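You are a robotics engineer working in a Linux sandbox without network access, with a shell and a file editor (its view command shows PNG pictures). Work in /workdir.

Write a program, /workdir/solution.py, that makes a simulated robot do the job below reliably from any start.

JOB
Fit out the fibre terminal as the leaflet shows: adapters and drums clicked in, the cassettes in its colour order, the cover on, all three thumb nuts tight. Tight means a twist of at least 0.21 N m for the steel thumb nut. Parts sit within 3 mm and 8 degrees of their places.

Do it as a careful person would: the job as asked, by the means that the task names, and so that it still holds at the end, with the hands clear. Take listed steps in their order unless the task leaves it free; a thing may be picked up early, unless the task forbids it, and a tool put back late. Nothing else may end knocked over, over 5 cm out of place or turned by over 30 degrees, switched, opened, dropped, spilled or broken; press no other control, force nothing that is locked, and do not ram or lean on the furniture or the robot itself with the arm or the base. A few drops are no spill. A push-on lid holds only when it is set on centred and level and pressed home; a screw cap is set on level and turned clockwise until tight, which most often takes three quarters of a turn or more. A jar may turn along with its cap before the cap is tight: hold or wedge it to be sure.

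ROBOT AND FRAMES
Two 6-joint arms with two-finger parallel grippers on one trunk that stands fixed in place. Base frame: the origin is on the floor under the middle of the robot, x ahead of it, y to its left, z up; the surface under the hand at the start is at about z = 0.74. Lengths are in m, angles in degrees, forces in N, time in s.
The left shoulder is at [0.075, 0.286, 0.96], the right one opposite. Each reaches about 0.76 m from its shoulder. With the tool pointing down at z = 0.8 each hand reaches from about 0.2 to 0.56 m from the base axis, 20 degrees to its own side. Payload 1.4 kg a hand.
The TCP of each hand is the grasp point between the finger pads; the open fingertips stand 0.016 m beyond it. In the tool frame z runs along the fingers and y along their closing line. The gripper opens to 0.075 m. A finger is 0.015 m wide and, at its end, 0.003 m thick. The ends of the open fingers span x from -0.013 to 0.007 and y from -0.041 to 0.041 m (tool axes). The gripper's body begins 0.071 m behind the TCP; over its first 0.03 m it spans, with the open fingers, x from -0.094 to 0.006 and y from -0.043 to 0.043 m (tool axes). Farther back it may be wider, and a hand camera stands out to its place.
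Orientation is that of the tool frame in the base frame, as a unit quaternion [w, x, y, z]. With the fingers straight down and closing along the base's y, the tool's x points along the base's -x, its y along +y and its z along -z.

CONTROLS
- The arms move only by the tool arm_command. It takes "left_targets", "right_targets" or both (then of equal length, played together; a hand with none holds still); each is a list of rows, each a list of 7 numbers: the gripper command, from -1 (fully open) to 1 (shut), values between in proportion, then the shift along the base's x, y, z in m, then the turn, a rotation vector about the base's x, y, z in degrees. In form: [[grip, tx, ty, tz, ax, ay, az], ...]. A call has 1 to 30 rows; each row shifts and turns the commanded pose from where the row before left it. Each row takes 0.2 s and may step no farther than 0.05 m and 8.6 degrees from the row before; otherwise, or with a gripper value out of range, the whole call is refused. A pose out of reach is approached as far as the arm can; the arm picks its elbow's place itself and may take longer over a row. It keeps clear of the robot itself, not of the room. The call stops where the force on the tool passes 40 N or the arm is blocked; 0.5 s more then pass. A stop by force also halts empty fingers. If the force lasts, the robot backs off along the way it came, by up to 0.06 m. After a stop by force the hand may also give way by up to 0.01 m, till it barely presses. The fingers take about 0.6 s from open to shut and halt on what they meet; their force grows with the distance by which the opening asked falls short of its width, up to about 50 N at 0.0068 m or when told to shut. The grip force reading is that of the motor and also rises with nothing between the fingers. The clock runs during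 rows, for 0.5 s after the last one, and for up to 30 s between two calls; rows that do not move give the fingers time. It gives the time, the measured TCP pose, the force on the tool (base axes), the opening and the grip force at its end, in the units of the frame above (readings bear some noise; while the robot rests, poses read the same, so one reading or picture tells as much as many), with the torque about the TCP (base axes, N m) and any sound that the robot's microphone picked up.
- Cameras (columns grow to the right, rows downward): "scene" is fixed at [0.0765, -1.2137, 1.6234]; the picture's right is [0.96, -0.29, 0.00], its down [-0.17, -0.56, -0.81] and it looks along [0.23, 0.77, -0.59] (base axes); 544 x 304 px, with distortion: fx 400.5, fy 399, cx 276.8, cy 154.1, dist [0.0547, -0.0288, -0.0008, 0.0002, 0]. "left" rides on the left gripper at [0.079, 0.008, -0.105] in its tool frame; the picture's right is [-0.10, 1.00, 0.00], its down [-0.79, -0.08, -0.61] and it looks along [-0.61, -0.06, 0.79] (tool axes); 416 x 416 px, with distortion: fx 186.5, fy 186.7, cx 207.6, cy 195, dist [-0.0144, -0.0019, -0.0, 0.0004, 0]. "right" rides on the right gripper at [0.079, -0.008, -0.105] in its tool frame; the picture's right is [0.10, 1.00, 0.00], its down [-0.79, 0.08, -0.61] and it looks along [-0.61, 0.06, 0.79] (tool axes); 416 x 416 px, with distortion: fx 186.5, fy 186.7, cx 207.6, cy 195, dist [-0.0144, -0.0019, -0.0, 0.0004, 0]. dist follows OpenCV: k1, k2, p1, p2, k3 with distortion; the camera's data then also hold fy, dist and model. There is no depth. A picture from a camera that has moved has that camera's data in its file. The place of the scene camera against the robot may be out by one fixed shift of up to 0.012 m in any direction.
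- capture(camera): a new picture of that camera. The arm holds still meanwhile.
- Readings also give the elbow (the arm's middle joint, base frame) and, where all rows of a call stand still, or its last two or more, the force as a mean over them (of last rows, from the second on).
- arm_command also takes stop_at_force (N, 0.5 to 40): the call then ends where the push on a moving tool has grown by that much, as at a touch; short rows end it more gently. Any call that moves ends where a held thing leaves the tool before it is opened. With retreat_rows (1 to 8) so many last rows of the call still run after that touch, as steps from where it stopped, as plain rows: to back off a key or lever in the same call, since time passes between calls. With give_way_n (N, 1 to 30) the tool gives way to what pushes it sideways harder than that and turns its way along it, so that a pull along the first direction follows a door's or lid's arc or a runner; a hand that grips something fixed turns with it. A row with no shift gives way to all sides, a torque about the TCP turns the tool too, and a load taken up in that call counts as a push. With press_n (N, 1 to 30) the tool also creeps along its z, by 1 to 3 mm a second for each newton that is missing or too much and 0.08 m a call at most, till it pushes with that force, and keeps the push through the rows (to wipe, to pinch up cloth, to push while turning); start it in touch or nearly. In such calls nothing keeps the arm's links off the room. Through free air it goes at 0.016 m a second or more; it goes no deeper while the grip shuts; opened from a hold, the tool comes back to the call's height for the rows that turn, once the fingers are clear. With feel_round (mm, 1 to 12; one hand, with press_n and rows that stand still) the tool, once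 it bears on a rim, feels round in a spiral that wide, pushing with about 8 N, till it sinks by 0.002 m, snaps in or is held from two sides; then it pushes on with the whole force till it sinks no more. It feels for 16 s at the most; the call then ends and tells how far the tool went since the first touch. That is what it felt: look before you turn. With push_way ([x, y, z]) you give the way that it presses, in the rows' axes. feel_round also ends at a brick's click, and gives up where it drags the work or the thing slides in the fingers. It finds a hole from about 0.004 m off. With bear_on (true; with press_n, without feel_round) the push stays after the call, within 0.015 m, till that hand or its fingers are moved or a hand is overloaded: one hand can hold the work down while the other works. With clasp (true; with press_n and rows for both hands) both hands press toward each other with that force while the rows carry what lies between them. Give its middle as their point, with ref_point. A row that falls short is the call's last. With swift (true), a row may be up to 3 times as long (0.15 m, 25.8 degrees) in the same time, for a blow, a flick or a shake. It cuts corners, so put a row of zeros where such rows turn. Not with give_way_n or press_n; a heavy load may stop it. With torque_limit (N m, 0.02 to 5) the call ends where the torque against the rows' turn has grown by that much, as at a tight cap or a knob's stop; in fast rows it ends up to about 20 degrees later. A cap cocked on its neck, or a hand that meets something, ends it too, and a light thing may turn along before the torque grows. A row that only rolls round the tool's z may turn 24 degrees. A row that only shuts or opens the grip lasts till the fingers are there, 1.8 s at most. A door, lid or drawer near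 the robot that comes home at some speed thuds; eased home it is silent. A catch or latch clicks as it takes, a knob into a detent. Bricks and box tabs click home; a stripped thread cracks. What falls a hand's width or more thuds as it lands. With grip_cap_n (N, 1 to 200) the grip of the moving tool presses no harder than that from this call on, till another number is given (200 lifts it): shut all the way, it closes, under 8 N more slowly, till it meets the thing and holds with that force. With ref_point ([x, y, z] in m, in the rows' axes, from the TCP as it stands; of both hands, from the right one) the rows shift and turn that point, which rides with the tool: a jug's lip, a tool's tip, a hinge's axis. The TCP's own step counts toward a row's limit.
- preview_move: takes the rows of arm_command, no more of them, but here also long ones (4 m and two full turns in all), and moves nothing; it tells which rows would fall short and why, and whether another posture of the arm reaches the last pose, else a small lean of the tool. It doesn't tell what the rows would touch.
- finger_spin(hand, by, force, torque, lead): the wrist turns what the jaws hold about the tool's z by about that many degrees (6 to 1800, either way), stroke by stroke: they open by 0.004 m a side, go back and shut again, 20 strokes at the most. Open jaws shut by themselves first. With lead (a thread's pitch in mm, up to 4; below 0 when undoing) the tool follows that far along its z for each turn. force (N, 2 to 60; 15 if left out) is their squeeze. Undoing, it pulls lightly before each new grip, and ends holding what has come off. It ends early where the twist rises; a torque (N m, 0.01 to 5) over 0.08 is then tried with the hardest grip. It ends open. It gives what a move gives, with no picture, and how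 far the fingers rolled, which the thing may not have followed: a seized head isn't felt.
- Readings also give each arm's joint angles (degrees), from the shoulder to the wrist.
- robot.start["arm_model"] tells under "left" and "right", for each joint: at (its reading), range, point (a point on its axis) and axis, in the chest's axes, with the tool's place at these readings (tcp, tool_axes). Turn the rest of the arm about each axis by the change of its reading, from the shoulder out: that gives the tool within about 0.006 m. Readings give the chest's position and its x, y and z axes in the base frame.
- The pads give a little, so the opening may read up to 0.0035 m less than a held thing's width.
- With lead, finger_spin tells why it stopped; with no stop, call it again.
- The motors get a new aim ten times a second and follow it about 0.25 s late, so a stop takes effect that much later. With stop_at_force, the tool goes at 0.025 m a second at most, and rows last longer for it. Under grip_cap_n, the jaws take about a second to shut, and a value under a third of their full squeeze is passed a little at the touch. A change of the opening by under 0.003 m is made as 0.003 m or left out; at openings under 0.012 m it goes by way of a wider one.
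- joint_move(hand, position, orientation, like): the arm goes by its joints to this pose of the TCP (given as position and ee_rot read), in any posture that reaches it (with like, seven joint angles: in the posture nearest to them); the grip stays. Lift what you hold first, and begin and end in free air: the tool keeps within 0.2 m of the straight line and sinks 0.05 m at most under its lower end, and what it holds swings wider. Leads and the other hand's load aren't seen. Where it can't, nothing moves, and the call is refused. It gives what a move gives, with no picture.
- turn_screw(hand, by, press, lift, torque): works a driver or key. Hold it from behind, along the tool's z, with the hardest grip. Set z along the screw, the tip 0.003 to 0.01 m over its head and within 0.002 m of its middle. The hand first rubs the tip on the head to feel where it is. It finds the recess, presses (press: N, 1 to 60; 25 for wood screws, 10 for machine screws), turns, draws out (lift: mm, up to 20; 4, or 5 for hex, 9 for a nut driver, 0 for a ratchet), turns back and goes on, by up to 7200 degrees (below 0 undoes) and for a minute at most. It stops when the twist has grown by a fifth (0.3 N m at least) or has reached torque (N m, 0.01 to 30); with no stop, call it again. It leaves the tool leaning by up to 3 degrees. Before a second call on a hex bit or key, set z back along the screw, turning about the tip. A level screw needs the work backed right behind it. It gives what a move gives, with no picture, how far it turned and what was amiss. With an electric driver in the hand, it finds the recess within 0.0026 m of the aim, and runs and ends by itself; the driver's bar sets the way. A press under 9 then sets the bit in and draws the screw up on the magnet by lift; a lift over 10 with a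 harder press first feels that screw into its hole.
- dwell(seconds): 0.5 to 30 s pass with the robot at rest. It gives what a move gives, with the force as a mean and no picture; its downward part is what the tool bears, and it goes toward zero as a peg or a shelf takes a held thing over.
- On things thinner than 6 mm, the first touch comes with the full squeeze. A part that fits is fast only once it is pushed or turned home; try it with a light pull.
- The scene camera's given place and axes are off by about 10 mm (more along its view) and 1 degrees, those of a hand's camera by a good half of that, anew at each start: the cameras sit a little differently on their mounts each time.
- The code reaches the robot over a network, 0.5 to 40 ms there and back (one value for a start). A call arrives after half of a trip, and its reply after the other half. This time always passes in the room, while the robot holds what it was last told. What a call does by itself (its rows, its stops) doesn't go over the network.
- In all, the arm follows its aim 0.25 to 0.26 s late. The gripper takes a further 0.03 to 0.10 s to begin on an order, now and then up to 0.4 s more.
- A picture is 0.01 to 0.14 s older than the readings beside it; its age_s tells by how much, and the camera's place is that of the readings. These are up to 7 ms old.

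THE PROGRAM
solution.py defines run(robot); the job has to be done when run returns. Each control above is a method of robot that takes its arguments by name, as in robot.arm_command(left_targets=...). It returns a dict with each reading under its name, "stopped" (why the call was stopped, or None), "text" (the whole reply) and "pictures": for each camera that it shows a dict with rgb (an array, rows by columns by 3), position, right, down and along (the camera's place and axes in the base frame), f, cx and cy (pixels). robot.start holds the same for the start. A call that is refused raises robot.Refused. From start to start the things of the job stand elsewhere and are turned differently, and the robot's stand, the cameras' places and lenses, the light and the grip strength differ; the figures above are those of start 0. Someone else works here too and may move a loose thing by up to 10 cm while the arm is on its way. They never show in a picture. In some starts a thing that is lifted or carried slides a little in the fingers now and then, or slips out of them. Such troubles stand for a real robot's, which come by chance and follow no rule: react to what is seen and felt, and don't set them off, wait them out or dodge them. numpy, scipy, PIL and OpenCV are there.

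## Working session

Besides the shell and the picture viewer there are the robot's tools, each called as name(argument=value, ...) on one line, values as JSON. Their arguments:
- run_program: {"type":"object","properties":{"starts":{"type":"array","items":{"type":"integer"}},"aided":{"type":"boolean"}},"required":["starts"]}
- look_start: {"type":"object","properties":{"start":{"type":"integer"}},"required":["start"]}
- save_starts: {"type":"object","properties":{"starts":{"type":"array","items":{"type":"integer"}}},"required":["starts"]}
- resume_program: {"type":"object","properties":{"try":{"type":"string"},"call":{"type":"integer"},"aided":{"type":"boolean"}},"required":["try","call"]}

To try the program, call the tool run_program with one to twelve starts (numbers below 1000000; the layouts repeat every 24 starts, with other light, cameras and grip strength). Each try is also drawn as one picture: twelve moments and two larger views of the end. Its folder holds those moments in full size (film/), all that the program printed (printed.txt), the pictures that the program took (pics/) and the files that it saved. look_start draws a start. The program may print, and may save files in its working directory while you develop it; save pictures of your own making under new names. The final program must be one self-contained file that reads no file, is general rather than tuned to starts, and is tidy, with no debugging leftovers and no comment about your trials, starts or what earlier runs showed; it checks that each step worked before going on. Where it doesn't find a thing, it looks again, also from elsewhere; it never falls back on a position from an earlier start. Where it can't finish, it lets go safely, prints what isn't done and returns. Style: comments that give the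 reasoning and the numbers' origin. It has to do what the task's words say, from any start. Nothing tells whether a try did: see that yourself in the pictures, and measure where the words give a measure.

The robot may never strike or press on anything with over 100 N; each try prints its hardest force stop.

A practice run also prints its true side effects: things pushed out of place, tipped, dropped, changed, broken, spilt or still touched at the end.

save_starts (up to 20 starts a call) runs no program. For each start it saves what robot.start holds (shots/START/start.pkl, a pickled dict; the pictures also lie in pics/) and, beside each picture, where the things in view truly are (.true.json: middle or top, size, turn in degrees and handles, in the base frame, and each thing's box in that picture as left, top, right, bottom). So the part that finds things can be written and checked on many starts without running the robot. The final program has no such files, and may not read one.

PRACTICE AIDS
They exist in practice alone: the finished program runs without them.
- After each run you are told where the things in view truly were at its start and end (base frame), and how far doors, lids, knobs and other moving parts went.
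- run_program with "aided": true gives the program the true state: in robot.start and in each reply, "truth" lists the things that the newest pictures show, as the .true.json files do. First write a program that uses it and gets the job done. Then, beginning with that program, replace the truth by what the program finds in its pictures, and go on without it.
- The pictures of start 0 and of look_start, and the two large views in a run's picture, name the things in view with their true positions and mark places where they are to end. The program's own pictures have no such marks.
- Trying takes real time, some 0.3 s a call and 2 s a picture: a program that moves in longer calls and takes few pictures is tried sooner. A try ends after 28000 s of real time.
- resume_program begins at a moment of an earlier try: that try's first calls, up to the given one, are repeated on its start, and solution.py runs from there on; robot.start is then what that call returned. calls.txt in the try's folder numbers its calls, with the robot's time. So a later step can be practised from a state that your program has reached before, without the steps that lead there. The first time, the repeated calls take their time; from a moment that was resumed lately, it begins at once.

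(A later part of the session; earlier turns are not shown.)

```bash
cd /workdir; sed -n 1,300p src/g_hands.py
```

```text
# ---------------------------------------------------------------- handling

Grip = namedtuple("Grip", "cost arm hold heading blockers")
GAPE, RELEASE = 14, 9  # how much wider than a part the jaws open to take it, and to leave it
# The jaws fix a part but for a slide between the pads and a pitch about their closing line.
# Spreads in level axes at the pads: for fitting a picture, and of what is likely to be the case.
BETWEEN_PADS = np.array([8, 0.4, 8, 0.5 * DEG, 15 * DEG, 1 * DEG])
AS_TAKEN = np.array([2, 0.5, 1, 0.3 * DEG, 1.2 * DEG, 0.5 * DEG])
AS_BEFORE = np.array([0.3, 0.2, 0.5, 0.2 * DEG, 1 * DEG, 0.2 * DEG])
SLID = np.array([2, 0.5, 6, 0.3 * DEG, 12 * DEG, 0.5 * DEG])
SEATED = np.array([0.4, 0.4, 5, 2 * DEG, 2 * DEG, 1 * DEG])
TIGHT = 0.38  # N m: the 0.21 asked for, and a margin for the joints' friction
ASIDES = (0, 0, 1.5, -1.5, 3, -3)  # of one landing after another
OVER_POSTS = 86  # a part's underside at this height clears all of the open housing


def tool_for(grip, pose):
    return pose @ flat(0, 0, grip.heading) @ grip.hold.pose


def tip_height(tool):
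    return apply(tool, FINGERTIPS)[..., 2].min(-1)


class Handling(Bench):
    """The motions: take, put down, fit, press, screw, rake and slide."""

    def __init__(self, robot):
        super().__init__(robot)
        self.lost = None  # the part that has just gone missing
        self.housing_in_doubt = False
        self.taken_from = None  # where the part in hand lay
        self.engaged = None  # the seat that it has touched

    # ---- seeing what is at hand

    def refind(self, shot, thing, reach, least=SURE):
        """Take a loose part's pose from this picture. One that is not there is forgotten."""
        if thing.fallen:
            pose, sureness = self.sight_fallen(shot, thing, reach)
        else:
            pose, sureness = self.sight(shot, thing.kind, thing.pose, reach, self.screens(thing))
        DEV('refind', thing.kind.name, DEV.six(step_to(thing.pose, pose)), sureness)  #dbg
        if sureness < least:
            self.disbelieve(thing, "is not where it was")
        thing.pose = pose if sureness > SURE else thing.pose

    def disbelieve(self, thing, why, tumbled=False):
        self.mirages += [thing] * thing.kind.small
        self.lose(thing, why, tumbled)

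    def lose_sight(self, thing, tumbled=False):
        self.forget(thing)
        self.lost = thing
        if thing.kind.small and (tumbled or thing.fallen):
            self.tumbled.add(thing.kind)

    def lose(self, thing, why, tumbled=False):
        self.lose_sight(thing, tumbled)
        raise Trouble(f"the {thing.kind.name} {why}")

    def refind_neighbours(self, shot, thing):
        """Places from different pictures disagree by up to 15 mm, too much for the fingers' room."""
        for other in self.loose + [self.strip]:
            if other is not thing and not other.fallen and other.gap(thing.kind, thing.pose[None])[0] < 45:
                pose, sureness = self.sight(shot, other.kind, other.pose, 14, self.screens(other))
                if sureness > SURE and apart(pose, thing.pose) > 15:
                    other.pose = pose
        if self.housing.gap(thing.kind, thing.pose[None])[0] < 45:
            pose = self.sight_housing(shot, 15)
            self.set_housing(self.housing.pose if pose is None else levelled(pose))
        if thing.kind is NUT and not thing.fallen and STRIP.beyond(self.strip.pose, thing.pose[:3, 3]) < 3:
            self.disbelieve(thing, "is only a screw of the strip")

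    def check_grip(self, arm, shot):
        """Measure the held part, which may have slid in the fingers or out of them.
        False if the picture should show it and does not."""
        if arm.opening < arm.hold.width - 7:
            self.dropped(arm)
        kind, fresh = arm.thing.kind, arm.seen is None
        core = apply(arm.load, kind.corners / 2 + kind.height / 4 * UP)
        if arm.thing.fallen or (not fresh and shot.shows(core, self.screens()).sum() < 0.7 * shot.shows(core).sum()):
            return True
        pads = frame([0, 0, 8], pointing(0, arm.hold.tilt * DEG).T)
        part = inverse(pads) @ (arm.grip if fresh else arm.seen)
        spread = [step_to(part, nudged(np.eye(4), step) @ part) for step in np.diag(BETWEEN_PADS)]

        def search(xs, zs, pitches):
            x, z, pitch = mesh(xs, zs, np.multiply(pitches, DEG))
            poses = shot.tool @ pads @ frame(np.c_[x, 0 * x, z], rot(1, pitch)) @ part
            pose, share = shot.search(kind.shape, poses, spread, tries=2)
            change = step_to(np.eye(4), inverse(shot.tool @ pads) @ pose @ inverse(part))
            return share - 0.006 * np.linalg.norm(change[:3]) - 0.002 * abs(change[4]) / DEG, change, pose

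        near = search(span(4, 0.7) if fresh else [0], [0], [0])
        far = search(span(12, 1), span(10, 2), span(6, 1.5) if kind is COVER else span(24, 4))
        merit, change, pose = far if far[0] > near[0] + 0.05 else near
        DEV.fit(shot, kind.name, pose, merit, 'grip')  #dbg
        if merit > 0.35:
            step = self.believed(change, kind, (inverse(pads) @ arm.mount)[:3, 3], AS_TAKEN if fresh else AS_BEFORE)
            DEV('grip', kind.name, arm.opening, DEV.six(change), near[0], far[0], '=>', DEV.six(step))  #dbg
            move = nudged(pads, step) @ inverse(pads)
            arm.grip, arm.seen = move @ arm.grip, inverse(shot.tool) @ pose if fresh else move @ arm.seen
        else:  #dbg
            DEV('grip unseen', kind.name, arm.opening, near[0], far[0])  #dbg
        arm.thing.pose = arm.load
        return merit > 0.35

    @staticmethod
    def believed(change, kind, sight, usual):
        """The likeliest true step behind one that a picture shows: a usual one or, once in twenty, a slide.

        A picture places a part to 0.5 mm across the line of sight; its distance and tilt
        it judges by the outline, and so the worse the smaller the part is.
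        """
        noise = np.diag(np.repeat([0.5, 45 * DEG / kind.radius], 3) ** 2)
        noise[:3, :3] += np.outer(sight, sight) / (sight @ sight) * (0.5 + 70 / kind.radius) ** 2
        options = []
        for spread, odds in ((usual, 1), (SLID, 0.05)):
            total = noise + np.diag(spread ** 2)
            pull = np.linalg.solve(total, change)
            options.append((change @ pull + np.linalg.slogdet(total)[1] - 2 * np.log(odds), spread ** 2 * pull))
        return min(options, key=lambda option: option[0])[1]

    def dropped(self, arm):
        thing = arm.thing
        thing.pose, arm.thing, arm.weight = arm.load, None, 0.0
        self.lose(thing, "has left the fingers", tumbled=True)

    def check_housing(self, shot, reach, others=()):
        """Take the housing's pose as this arm sees it, so that the arm's own errors drop out."""
        pose = self.sight_housing(shot, reach, others)
        if pose is None:
            self.housing_in_doubt = True
            raise Trouble("the housing is not where it was")
        self.set_housing(pose)

    def observe(self, arm, reach):
        """Measure the held part and the housing in one picture."""
        shot = self.look(arm)
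        if not self.check_grip(arm, shot):
            raise Trouble(f"the {arm.thing.kind.name} does not sit well in the fingers")
        self.check_housing(shot, reach, [(arm.thing.kind.shape, arm.load)])
        DEV.truly(self, arm)  #dbg

    # ---- taking and putting down

    def take(self, thing, grip):
        arm, hold, kind = grip.arm, grip.hold, thing.kind
        opening = min(hold.width + GAPE, WIDEST)
        near = kind.height - hold.tip + 5
        self.travel(arm, raised(tool_for(grip, thing.pose), near + 40), opening)
        for reach in (24, 6):
            shot, before = self.look(arm), thing.pose
            self.refind(shot, thing, reach)
            if reach > 6:
                self.refind_neighbours(shot, thing)
            elif hold.tilt > 35:  # in so flat a view, 2 mm of height look like 10 of distance
                thing.pose = before
            # A round part, or one turned by half a turn, may come back with another heading.
            grip = grip._replace(heading=grip.heading + self.same_heading(kind, before, thing.pose))
            tool = tool_for(grip, thing.pose)
            if arm.leeway(tool) < -4 or self.clearance(arm, tool[None], opening, self.obstacles(), thing)[0] < -2:
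                raise Trouble(f"the {kind.name} cannot be taken as planned")
            arm.settle(raised(tool, near), (1.5, 1.5, 2.5), 3)
        # The fingertips feel for the table, or the cover's top, which pictures place less well.
        ground = thing.pose[2, 3] + LID if kind is COVER else FLOOR * thing.aboard
        sunk, error = raised(tool, ground - tip_height(tool)), 0
        if tip_height(tool) < ground + 25 and self.clearance(arm, sunk[None], opening, self.obstacles(thing))[0] > -1:
            arm.touch(raised(sunk, -1))
            error = np.clip(tip_height(arm.tool) - ground + 0.5, -7, 7)
        if tool[2, 3] - sunk[2, 3] > 0.5:
            arm.settle(raised(tool, error), (2, 2, 1), 3)
        part = raised(thing.pose @ flat(0, 0, grip.heading), error)
        self.grasp(arm, thing, hold, part)
        DEV('took', kind.name, 'error', error, arm.opening, DEV.six(step_to(inverse(hold.pose), arm.grip)))  #dbg
        self.lift(arm)
        if not self.check_grip(arm, self.look(arm)):
            raise Trouble(f"the {kind.name} does not sit well in the fingers")

    def lift(self, arm):
        """Raise a part by 35 mm. The soft arm trails by up to 10, at full stretch by 20;
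        with the housing in tow by 25, and by more on something fixed."""
        start = arm.goal
        with contextlib.suppress(Stopped):
            arm.line(raised(start, 35))
        DEV('lifted', arm.thing.kind.name, arm.tool[2, 3] - start[2, 3])  #dbg
        near = self.housing.gap(arm.thing.kind, self.taken_from[None])[0] < 12
        if arm.tool[2, 3] - start[2, 3] < (17 if near else 8):
            thing, self.housing_in_doubt = arm.thing, True
            arm.touch(start, 0)
            self.let_go(arm)
            self.disbelieve(thing, "does not come free")

    @staticmethod
    def same_heading(kind, before, after):
        turn = yaw_of(before) - yaw_of(after)
        return turn if kind.round else np.pi * np.round(turn / np.pi)

    def grasp(self, arm, thing, hold, part):
        """Shut the jaws on a part at this pose. They centre it and turn it square to them."""
        arm.jaws(SHUT, grip_cap_n=200)
        if abs(arm.opening - hold.width + 1) > hold.slack:
            arm.jaws(hold.width + GAPE)
            arm.line(raised(arm.goal, 40))
            self.disbelieve(thing, "was not gripped properly", tumbled=True)
        ideal = inverse(hold.pose)
        free = [0, 1, 1, 1, 0, 0] if hold.turn else [1, 0, 1, 0, 1, 0]
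        arm.grip = nudged(ideal, step_to(ideal, inverse(arm.tool) @ part) * free)
        if thing.fallen:
            hold.release.width, arm.grip = arm.opening + 1, inverse(hold.release.pose)
        arm.thing, arm.hold, arm.seen, thing.held, thing.aboard = thing, hold.release, None, True, False
        arm.weight = 3.0 * (thing.kind is COVER)  # the other parts weigh next to nothing
        self.taken_from, self.engaged = levelled(part), None

    def let_go(self, arm, seat=None):
        """Open, on the table or on a seat, and rise clear of the part."""
        thing, arm.weight = arm.thing, 0.0
        thing.pose, thing.held, arm.thing = levelled(arm.load), False, None
        if seat:
            self.assign(seat, thing)
        arm.jaws(arm.hold.width + (RELEASE if seat else GAPE))
        arm.line(raised(arm.goal, max(thing.kind.height - arm.hold.tip, 0) + 35))

    def put(self, arm, pose):
        """Stand the held part on the table."""
        thing = arm.thing
        self.travel(arm, raised(pose @ inverse(arm.grip), 45))
        self.check_grip(arm, self.look(arm))
        tool = pose @ inverse(arm.grip)
        arm.settle(raised(tool, 12), (3, 3, 3), 2)
        arm.touch(raised(tool, -2), 2)
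        self.let_go(arm)
        if thing.fallen:
            return self.lose_sight(thing)
        self.refind(self.look(arm), thing, 12)

    # ---- fitting

    def place_of(self, seat, heading):
        return self.housing.pose @ seat.pose @ flat(0, 0, heading)

    def over(self, seat, grip, height=0.0):
        """The tool pose that has the held part so high over its seat."""
        return raised(self.place_of(seat, grip.heading) @ inverse(grip.arm.grip), height)

    def offset(self, seat, grip):
        return step_to(self.place_of(seat, grip.heading), grip.arm.load)

    def bring(self, seat, grip):
        """Carry the held part to above the housing, and check that it can go down from there."""
        arm, high = grip.arm, max(OVER_POSTS - seat.pose[2, 3], seat.depth + 22)
        self.travel(arm, self.over(seat, grip, high))
        self.observe(arm, 15)
        tool = self.over(seat, grip)
        room = self.clearance(arm, tool[None], arm.hold.width + RELEASE, self.obstacles(), lean=0.02)[0]
        if arm.leeway(tool) < 0 or room < -2.5:
            DEV('cannot', arm.leeway(tool), room)  #dbg
            raise Trouble(f"the {seat.name} cannot be fitted as it is held")
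        arm.settle(self.over(seat, grip, high - 8), (2, 2, 3), 2)

    def land(self, seat, grip, aside=0.0):
        """Measure again from just above the guides, and set the part on them, so far aside
        along the tool's x, which pictures judge least well."""
        def tool(height):
            return self.over(seat, grip, seat.depth + height) @ frame([aside, 0, 0])

        grip.arm.settle(tool(6), tries=2)
        self.observe(grip.arm, 5)
        grip.arm.settle(tool(5), tries=2)
        self.engaged = seat
        grip.arm.touch(tool(-3), 2 if seat.kind is NUT else 3)
        DEV('landed', DEV.six(self.offset(seat, grip)), 'depth', seat.depth)  #dbg

    def fit(self, seat, grip):
        """Bring the held part to its seat, ease it into the guides, and press it home."""
        arm = grip.arm

        def height():
            return self.offset(seat, grip)[2]

        self.bring(seat, grip)
        for i, aside in enumerate(ASIDES):
            # Pictures misjudge heights by up to 3 mm, so a part that stays a little high is given credit.
            entered = max(seat.depth - 5.5, 2.5) + 0.7 * min(i, 2)
            self.land(seat, grip, aside)
            for force, sense in ((1.5, 1), (2.2, -1), (2.9, 1)):
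                if height() > entered:
                    tool = self.over(seat, grip, min(height(), seat.depth) - 3) @ frame([aside, 0, 0])
                    self.wiggle(arm, tool, force, sense)
                    DEV('wiggled', DEV.six(self.offset(seat, grip)))  #dbg
            if height() <= entered:
                # So far down, a part is either in its guides or 9 mm or more beside them.
                self.observe(arm, 2.5)
                DEV('inside', DEV.six(self.offset(seat, grip)))  #dbg
                if height() <= entered + 1.5 and np.hypot(*self.offset(seat, grip)[:2]) < 6.5:
                    break
        else:
```

```bash
cd /workdir; sed -n 300,580p src/g_hands.py
```

```text
        else:
            raise Trouble(f"the {seat.name} does not enter its guides")
        # The guides now tell the part's place better than any picture.
        middle = apply(self.place_of(seat, grip.heading), height() * UP)
        arm.grip = inverse(arm.tool) @ frame(middle, arm.load[:3, :3])
        arm.touch(self.over(seat, grip))
        if height() > 3.5 and seat.push:
            self.wiggle(arm, self.over(seat, grip, -4), 2.5, 1)
        clicked = self.press(arm, self.over(seat, grip), seat.push)
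        self.let_go(arm, seat)
        self.inspect(arm, seat)
        seat.fast = seat.fast and clicked

    def wiggle(self, arm, tool, force, sense):
        """Push down with 3 N while a sideways force goes round twice and the part turns a
        little to and fro. This overcomes friction, and the guides' bevels do the rest."""
        centre = frame((tool @ arm.grip)[:3, 3])
        aims = []
        for i, way in enumerate(np.tile(circle(6)[::sense], (2, 1))):
            turn = 0 if arm.thing.kind.round else np.sin(i * np.pi / 2) * min(1.5 * DEG, 1.5 / arm.thing.kind.radius)
            aims.append(arm.aim_for(centre @ flat(0, 0, turn) @ inverse(centre) @ tool, force * way - 3 * UP))
        arm.goal = tool
        arm.play(aims + [arm.aim_for(tool, -3 * UP)])

    def press(self, arm, tool, push):
        """Press with the given force or, without one, harder and harder till it clicks."""
        arm.heard, arm.goal = "", tool
        try:
            for force in [push] if push else (15, 21, 26, 30, 34, 37):
                arm.line(tool, force, stride=12)
                DEV('push', force, (arm.tool - tool)[:3, 3], arm.force, arm.heard)  #dbg
                if "snap" in arm.heard:
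                    break
            arm.line(tool, 1.5, stride=25)
        except Trouble as trouble:
            DEV('press stopped', trouble, arm.heard)  #dbg
            if arm.thing and arm.opening < arm.hold.width - 7:
                self.dropped(arm)
        return bool(push) or "snap" in arm.heard

    def on_seat(self, shot, seat):
        """How far off its seat a picture shows a part, and the share of its edges that agree."""
        thing = seat.thing
        others = self.screens(thing) + [(HOUSING.shape, self.housing.pose)]
        heights = np.arange(-1, seat.depth + 2)[:, None]
        pose, share = shot.search(seat.kind.shape, raised(thing.pose, heights), SEATED, others)
        DEV.fit(shot, seat.kind.name, pose, share, 'seated')  #dbg
        return step_to(thing.pose, pose), share

    def seen_seated(self, shot, seat, reach):
        """The share of a seated part's edges that a picture shows, and its height; None if the housing does not show."""
        pose = self.sight_housing(shot, reach)
        if pose is not None:
            self.set_housing(pose)
            miss, share = self.on_seat(shot, seat)
            DEV('INSPECT', seat.name, DEV.six(miss), share)  #dbg
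            self.set_housing(levelled(pose))
            return share, miss[2]

    def inspect(self, arm, seat):
        """Check that a part sits on its seat, if need be from two more sides; it is fast if it is also right down.

        Seated parts show over 0.6 of their edges, tipped ones under 0.45.
        """
        seat.fast, seen = False, None
        for turn in (None, 50, -50):
            shot = self.look(arm) if turn is None else self.look_at(arm, seat.thing.pose[:3, 3], 190, turn)
            seen = self.seen_seated(shot, seat, 7.5 if turn is None else 15) or seen
            if seen and seen[0] > 0.53:
                seat.fast = seen[1] < 2.5
                return
        if seen is None:
            self.housing_in_doubt = True
            raise Trouble("the housing is not where it was")
        self.lose(seat.thing, "is not on its seat", tumbled=True)

    def poke(self, seat, arm, tool):
        """Press a part home with the shut fingertips; tool is in the axes of the housing."""
        self.travel(arm, raised(self.housing.pose @ tool, OVER_POSTS - tip_height(tool)), 30)
        self.check_housing(self.look(arm), 15)
        arm.settle(raised(self.housing.pose @ tool, 25), (2, 2, 3), 2)
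        self.check_housing(self.look(arm), 5)
        arm.settle(raised(self.housing.pose @ tool, 10), opening=SHUT)
        arm.touch(self.housing.pose @ tool)
        clicked = self.press(arm, self.housing.pose @ tool, seat.push)
        arm.line(raised(arm.goal, 40), opening=60)
        self.inspect(arm, seat)
        return clicked

    # ---- thumb nuts

    def stroke(self, seat, grip):
        """The headings about the grip's own that are in reach and clear, in clockwise order."""
        headings = grip.heading - span(105, 7.5) * DEG
        tools = self.place_of(seat, headings) @ grip.hold.pose
        room = self.clearance(grip.arm, tools, grip.hold.width + GAPE, self.obstacles(seat.thing))
        bad = (grip.arm.access(tools) < 6) | (room < -0.5)
        middle = len(headings) // 2
        bad[middle - 3:middle + 4] = False
        runs = np.cumsum(bad)
        DEV('stroke', headings[(runs == runs[middle]) & ~bad][[0, -1]] / DEG, grip.heading / DEG, grip.hold.tilt)  #dbg
        return headings[(runs == runs[middle]) & ~bad]

    def twirl(self, seat, arm, headings, pose, down=0.0, **options):
        """Turn the whole hand about the stud; pose is the tool's on the seat, at heading zero."""
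        tools = self.place_of(seat, headings) @ pose
        arm.goal = tools[-1]
        arm.play([arm.aim_for(tool, -down * UP) for tool in tools], **options)

    def start_thread(self, seat, grip):
        """Set the held nut on its stud and turn it till a light pull no longer lifts it off."""
        arm, headings = grip.arm, self.stroke(seat, grip)[-16:]
        first, last = grip._replace(heading=headings[0]), grip._replace(heading=headings[-1])
        self.bring(seat, first)
        for aside in ASIDES:
            self.land(seat, first, aside)
            pose = frame([0, 0, seat.depth - 3]) @ inverse(arm.grip) @ frame([aside, 0, 0])
            self.wiggle(arm, self.place_of(seat, headings[0]) @ pose, 1.2, 1)
            self.twirl(seat, arm, headings, pose, 3)
            DEV('turned', DEV.six(self.offset(seat, last)))  #dbg
            # Asking for 14 mm more pulls with 4 N at most, which is less than the housing weighs.
            arm.line(self.over(seat, last, seat.depth + 14))
            self.observe(arm, 5)
            DEV('pulled', DEV.six(self.offset(seat, last)), arm.force, arm.wrench[:3])  #dbg
            if self.offset(seat, last)[2] < seat.depth + 3:
                break
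            self.twirl(seat, arm, headings[::-1], raised(pose, 17))
        else:
            raise Trouble(f"the {seat.name} does not take its thread")
        arm.touch(self.over(seat, last, seat.depth - 2), 0)
        self.let_go(arm, seat)
        seat.turns = THREAD

    def screw(self, seat, grip):
        """Run a nut down, and tighten it.

        On the way down the jaws squeeze so lightly that they slip when the nut arrives.
        """
        arm, hold = grip.arm, grip.hold
        headings, pose, wide = self.stroke(seat, grip), raised(hold.pose, 2), hold.width + 12

        def surround(heading):
            self.travel(arm, raised(self.place_of(seat, heading) @ pose, 40), wide)
            self.follow_nut(self.look(arm), seat, 15)
            arm.settle(self.place_of(seat, heading) @ pose, (1.5, 1.5, 2), 3)

        def turn(headings, squeeze, torque, down=0.0):
            """Whether the twist grew by so much (N m) on the way."""
            arm.jaws(SHUT, grip_cap_n=squeeze)
            if abs(arm.opening - hold.width + 1) > 5:
                arm.jaws(wide)
                self.lose(seat.thing, "is not between the jaws", tumbled=True)
            try:
                if down:
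                    arm.line(arm.goal, down, stride=12)
                self.twirl(seat, arm, headings, pose, down, torque_limit=torque)
                if down:
                    arm.line(arm.goal, stride=12)
            except Stopped as stop:
                DEV('turn stopped', stop, yaw_of(inverse(self.place_of(seat, headings[0]) @ pose) @ arm.tool) / DEG)  #dbg
                return "torque" in str(stop)
            finally:
                DEV('turn', squeeze, arm.opening, arm.moment[2], arm.wrench[[0, 1, 2, 5]])  #dbg
                arm.jaws(wide)
            return False

        surround(headings[0])
        for _ in range(int(seat.turns * 2 * np.pi / np.ptp(headings)) + 1):
            turn(headings, 8, 0.15)
            seat.turns = max(seat.turns - np.ptp(headings) / (2 * np.pi), 0.5)
            if not arm.in_step:
                break
            self.twirl(seat, arm, headings[::-1], pose)
            self.follow_nut(self.look(arm), seat, 5)
            if apart(arm.tool, self.place_of(seat, headings[0]) @ pose) > 3.5:
                arm.settle(self.place_of(seat, headings[0]) @ pose, (1.5, 1.5, 2), 3)
        # One degree a row, or the late stop would add much to the twist. The push keeps
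        # the housing from turning along.
        start = grip.heading + 15 * DEG
        surround(start)
        tight = turn(start - np.arange(30) * 1.0 * DEG, 200, TIGHT, 14)
        DEV.nut(self, seat, grip, surround, turn, start, tight)  #dbg
        arm.line(raised(arm.goal, 35))
        self.inspect(arm, seat)
        # Pictures judge a nut's height to 3 mm only, so one that has twice been tight is taken to be down.
        seat.tries += tight
        seat.fast = tight and (seat.fast or seat.tries > 1)

    def follow_nut(self, shot, seat, reach):
        """The housing may creep under the strokes. Where too little of it shows, it
        will do that the nut is still seen on its place."""
        pose = self.sight_housing(shot, reach)
        if pose is not None:
            self.set_housing(pose)
            DEV('height', DEV.six(self.on_seat(shot, seat)[0])[2])  #dbg
        elif self.on_seat(shot, seat)[1] < 0.5:
            self.housing_in_doubt = True
            raise Trouble("the housing is not where it was")

    # ---- sliding things on the table

    def rake(self, thing, arm, tool, shift):
        """Press the shut fingertips on a part, and draw it along by so much."""
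        self.travel(arm, raised(tool, 45), 50)
        point = apply(inverse(thing.pose), apply(tool, TIP[:3, 3]))
        shot, before = self.look(arm), thing.pose
        self.refind(shot, thing, 24, 0.35 if thing.kind is COVER else SURE)  # from aside it hardly shows
        self.refind_neighbours(shot, thing)
        after = thing.pose @ flat(0, 0, self.same_heading(thing.kind, before, thing.pose))
        tool = moved(tool, apply(after, point) - apply(before, point))
        if self.clearance(arm, raised(tool, 4)[None], SHUT, self.obstacles(thing))[0] < -2:
            raise Trouble(f"the {thing.kind.name} cannot be drawn as planned")
        arm.settle(raised(tool, 14), (2, 2, 3), 3, opening=SHUT)
        down = 7 if thing.kind is COVER else 3
        arm.touch(raised(tool, -1), down)
        length = np.linalg.norm(shift)
        tools = [moved(tool, shift * share - UP) for share in np.linspace(0, 1, int(length / 8) + 2)]
        with contextlib.suppress(Stopped):  # part of the way is a gain too
            # The table rubs with about half the load.
            arm.play([arm.aim_for(pose, down * (0.5 * shift / length - UP)) for pose in tools])
        DEV('raked', thing.kind.name, shift, DEV.six(step_to(tools[-1], arm.tool)))  #dbg
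        thing.pose, arm.goal = moved(thing.pose, (arm.tool - tool)[:3, 3] * [1, 1, 0]), arm.tool
        self.lose_sight(thing, tumbled=thing.kind.tall)
        arm.line(raised(arm.goal, 45))

    def slide(self, grip, path):
        """Take the housing by a wall and slide it through these poses."""
        arm = grip.arm
        self.travel(arm, raised(tool_for(grip, self.housing.pose), OVER_POSTS - 16), grip.hold.width + 20)
        for reach, height in ((15, 26), (5, 0)):
            self.check_housing(self.look(arm), reach)
            if apart(self.housing.pose, path[0]) > 20:
                raise Trouble("the housing has moved")
            arm.settle(raised(tool_for(grip, self.housing.pose), height), (2, 2, 2), 3)
        held, height = inverse(self.housing.pose) @ arm.tool, arm.tool[2, 3]
        try:
            arm.jaws(SHUT, grip_cap_n=200)
            held = inverse(self.housing.pose) @ arm.tool
            if arm.opening < grip.hold.width + 4:
                self.tow(arm, held, path)
        finally:  # however that ended, the pull is eased off and the jaws open before the hand rises
            self.set_housing(levelled(arm.tool @ inverse(held)))
            arm.goal, self.housing_in_doubt = arm.tool, True
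            arm.line(raised(arm.goal, min(height - arm.goal[2, 3], 0)))
            arm.jaws(grip.hold.width + 20)
            arm.line(raised(arm.goal, OVER_POSTS - 16))
        self.check_housing(self.look(arm), 25)
        self.set_housing(levelled(self.housing.pose))
        self.housing_in_doubt = False

    def tow(self, arm, held, path):
        """The housing trails the soft arm by up to 25 mm, and by more only if it has caught.
        At the end, the aim is set beyond by what is still missing."""
        for stage in (path[i:i + 4] for i in range(0, len(path) - 1, 3)):
            now = self.drag(arm, held, stage)
            DEV('towed', misplaced(now, stage[-1]))  #dbg
            if misplaced(now, stage[-1]) > 38:
                raise Trouble("the housing has caught on something")
        goal = path[-1]
        for _ in range(2):
            DEV('slid', DEV.xyw(path[0]), DEV.xyw(path[-1]), DEV.xyw(now), arm.opening, arm.wrench)  #dbg
            further = goal @ inverse(now) @ path[-1]
            if 6 < misplaced(now, path[-1]) < 30 and arm.leeway(further @ held) > -5:
                now, goal = self.drag(arm, held, [goal, further]), further

    def drag(self, arm, held, path):
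        """Go through these poses of the housing, and tell where it has got to.
        Friction at its four corners, 4.5 N in all, is in part made up for in advance."""
        feet, aims = HOUSING.corners[::2], []
        for a, b in zip(path, path[1:]):
            ways = apply(b, feet) - apply(a, feet)
            forces = 2.5 / 4 * ways / (np.linalg.norm(ways, axis=1, keepdims=True) + 1)
            for pose in (between(a, b, share) for share in (1 / 3, 2 / 3, 1)):
                tool = raised(pose, self.housing.pose[2, 3]) @ held
                twist = np.cross(apply(pose, feet) - tool[:3, 3], forces)[:, 2].sum()
                aims.append(arm.aim_for(tool, forces.sum(0), twist))
        arm.play(aims)
        return levelled(arm.tool @ inverse(held))
```

```bash
cd /workdir/dev; cat lg; cat cl; cat sq; ls ../runs/030_start366; ./lg 030_start366 1500 2500 'PLAN|TROUBLE|refind|stock|raked|lie' | cut -c1-200 | head -90
```

```text
#!/bin/bash
# lg RUN t0 t1 [grep pattern]
sed -E 's/ +/ /g; s/\[ /[/g; s/ \]/]/g; s/-0\.([] ])/0\1/g; s/\.([] ])/\1/g' /workdir/runs/$1/log.txt | awk -F'[][ s]' -v a=$2 -v b=$3 '$2>=a && $2<=b' | grep -v " stock " | grep -E "${4:-.}" | cut -c1-${W:-150}
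#!/bin/bash
# cl RUN c0 c1
awk -v a=$2 -v b=$3 '$1>=a && $1<=b' /workdir/runs/$1/calls.log | grep -v " dwe " | sed -E 's/ +/ /g; s/\[ /[/g; s/ \]/]/g; s/-0\.([] ])/0\1/g; s/\.([] ])/\1/g; s/,//g' | cut -c1-${W:-170}
#!/bin/bash
# sq RUN [n]: troubles, each sort at most n times, with counts
for d in "$@"; do echo "== $d"; grep -E "TROUBLE|HEARD|CRASH|Error|cannot" /workdir/runs/$d/log.txt | sed -E 's/ +/ /g' | awk -v n=${N:-2} '{k=$0; sub(/^\[[^]]*\] /,"",k); gsub(/[-0-9.]+/,"",k); c[k]++; if(c[k]<=n) print substr($0,1,120)} END{for(k in c) if(c[k]>n) print "   x" c[k], substr(k,1,70)}'; tail -1 /workdir/runs/$d/log.txt; done
calls.log
calls.txt
film.png
log.txt
meta.pkl
printed.txt
solution.py
[1518s c1020 p181] PLAN place [555 9 -4 0 0] -> [555 229 -94 0 0] 422.28 all 6854
[1518s c1020 p181] PLAN slide left 28 13 13
[1550s c1039 p184] PLAN rake drum left [788 227 0 0 0] [-18.5 41 0] 122 4.42
[1556s c1042 p185] refind drum [8.4 0.8 0 0 0 0] 0.86
[1564s c1048 p185] raked drum [-18.5 41 0] [0.1 7.5 4.6 -1.2 0.6 -0.3]
[1572s c1054 p186] PLAN place [554 228 -94 0 0] -> [490 388 -44 0 0] 256.1 all 1736
[1572s c1054 p186] PLAN slide left 16 9 9
[1596s c1073 p189] PLAN place [490 391 -43 0 0] -> [458 411 -103 0 0] 204.98 all 82
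[1596s c1073 p189] PLAN slide left 16 7 7
[1615s c1089 p192] TROUBLE the drum is out of reach
[1621s c1093 p193] TROUBLE the drum is out of reach
[1634s c1102 p196] lie drum [806 249 40 18 88] [0.91, 0.85, 0.89]
[1634s c1102 p196] TROUBLE the drum is out of reach
[1663s c1111 p199] lie drum [810 251 37 15 86] [0.87, 0.96, 1.02]
[1663s c1111 p199] TROUBLE the drum is out of reach
[1691s c1120 p202] lie drum [810 249 168 15 87] [0.87, 0.94, 0.96]
[1691s c1120 p202] TROUBLE the drum is out of reach
[1721s c1129 p205] lie drum [810 249 160 16 88] [0.89, 0.96, 0.96]
[1721s c1129 p205] TROUBLE the drum is out of reach
[1750s c1138 p208] lie drum [811 250 -177 16 88] [0.89, 1.0, 1.0]
[1750s c1138 p208] TROUBLE the drum is out of reach
[1779s c1147 p211] lie drum [810 249 114 16 88] [0.84, 0.87, 0.96]
[1779s c1147 p211] TROUBLE the drum is out of reach
[1921s c1234 p239] lie drum [812 251 54 15 86] [0.89, 0.9, 1.0]
[1921s c1234 p239] TROUBLE the drum is out of reach
[1951s c1243 p242] lie drum [806 250 -160 19 88] [0.81, 0.78, 0.9]
[1951s c1243 p242] PLAN rake drum left [801 260 -160 14 0] [-124.2 53 0] 122 2.87
[1972s c1247 p243] refind drum [-8.5 1.2 -2.6 0 0 0] 1.08
[1984s c1253 p243] raked drum [-124.2 53 0] [-0.3 -31.1 10.7 4.7 -0.6 -2]
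[2002s c1264 p246] lie drum [798 296 -178 25 179] [0.91, 0.99, 0.98]
[2002s c1264 p246] PLAN rake drum left [798 296 -178 3 0] [-135 0.8 0] 122 0.12
[2026s c1267 p247] refind drum [-9.8 -0.4 -1.9 0 0 0] 1.16
[2041s c1277 p247] raked drum [-135 0.8 0] [-2.5 -22.3 5.4 4.8 -0.3 -1.4]
[2060s c1289 p250] lie drum [801 295 -175 22 180] [0.92, 0.98, 0.98]
[2060s c1289 p250] PLAN rake drum left [800 295 -175 0 0] [-135 0.9 0] 122 0.73
[2081s c1292 p251] refind drum [-9.1 -2.8 0.4 0 0 0] 1.15
[2092s c1298 p251] raked drum [-135 0.9 0] [0.7 -19.2 7.8 2.4 -0.2 0]
[2111s c1309 p254] lie drum [802 295 179 23 180] [0.97, 0.94, 1.05]
[2111s c1309 p254] PLAN rake drum left [802 295 179 0 0] [-126.5 47.1 0] 122 0.73
[2131s c1312 p255] refind drum [-10.2 -0.5 -0.2 0 0 0] 1.15
[2143s c1319 p255] raked drum [-126.5 47.1 0] [-4.7 -17 14.1 3 -0.9 -0.4]
[2163s c1331 p258] lie drum [801 298 173 23 178] [0.93, 0.95, 0.85]
[2163s c1331 p258] PLAN rake drum left [801 298 173 1 0] [-126.7 46.6 0] 122 1.24
[2182s c1334 p259] refind drum [-7.1 -1.8 0.2 0 0 0] 1.04
[2194s c1340 p259] raked drum [-126.7 46.6 0] [-5.9 -23.5 7.8 2.2 -0.8 0]
[2212s c1351 p262] lie drum [800 296 180 24 180] [0.92, 0.99, 0.99]
[2212s c1351 p262] PLAN rake drum left [800 296 180 1 0] [-135 0.6 0] 122 1.3
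[2234s c1354 p263] refind drum [-9.4 -0.5 -0.8 0 0 0] 1.15
[2249s c1364 p263] raked drum [-135 0.6 0] [-0.9 -21.4 7.3 4.7 -0.2 -1.2]
[2267s c1375 p266] lie drum [804 295 -180 22 179] [1.01, 0.92, 0.91]
[2267s c1375 p266] TROUBLE there is no better place for the housing
[2267s c1375 p266] TROUBLE there is no better place for the housing
```

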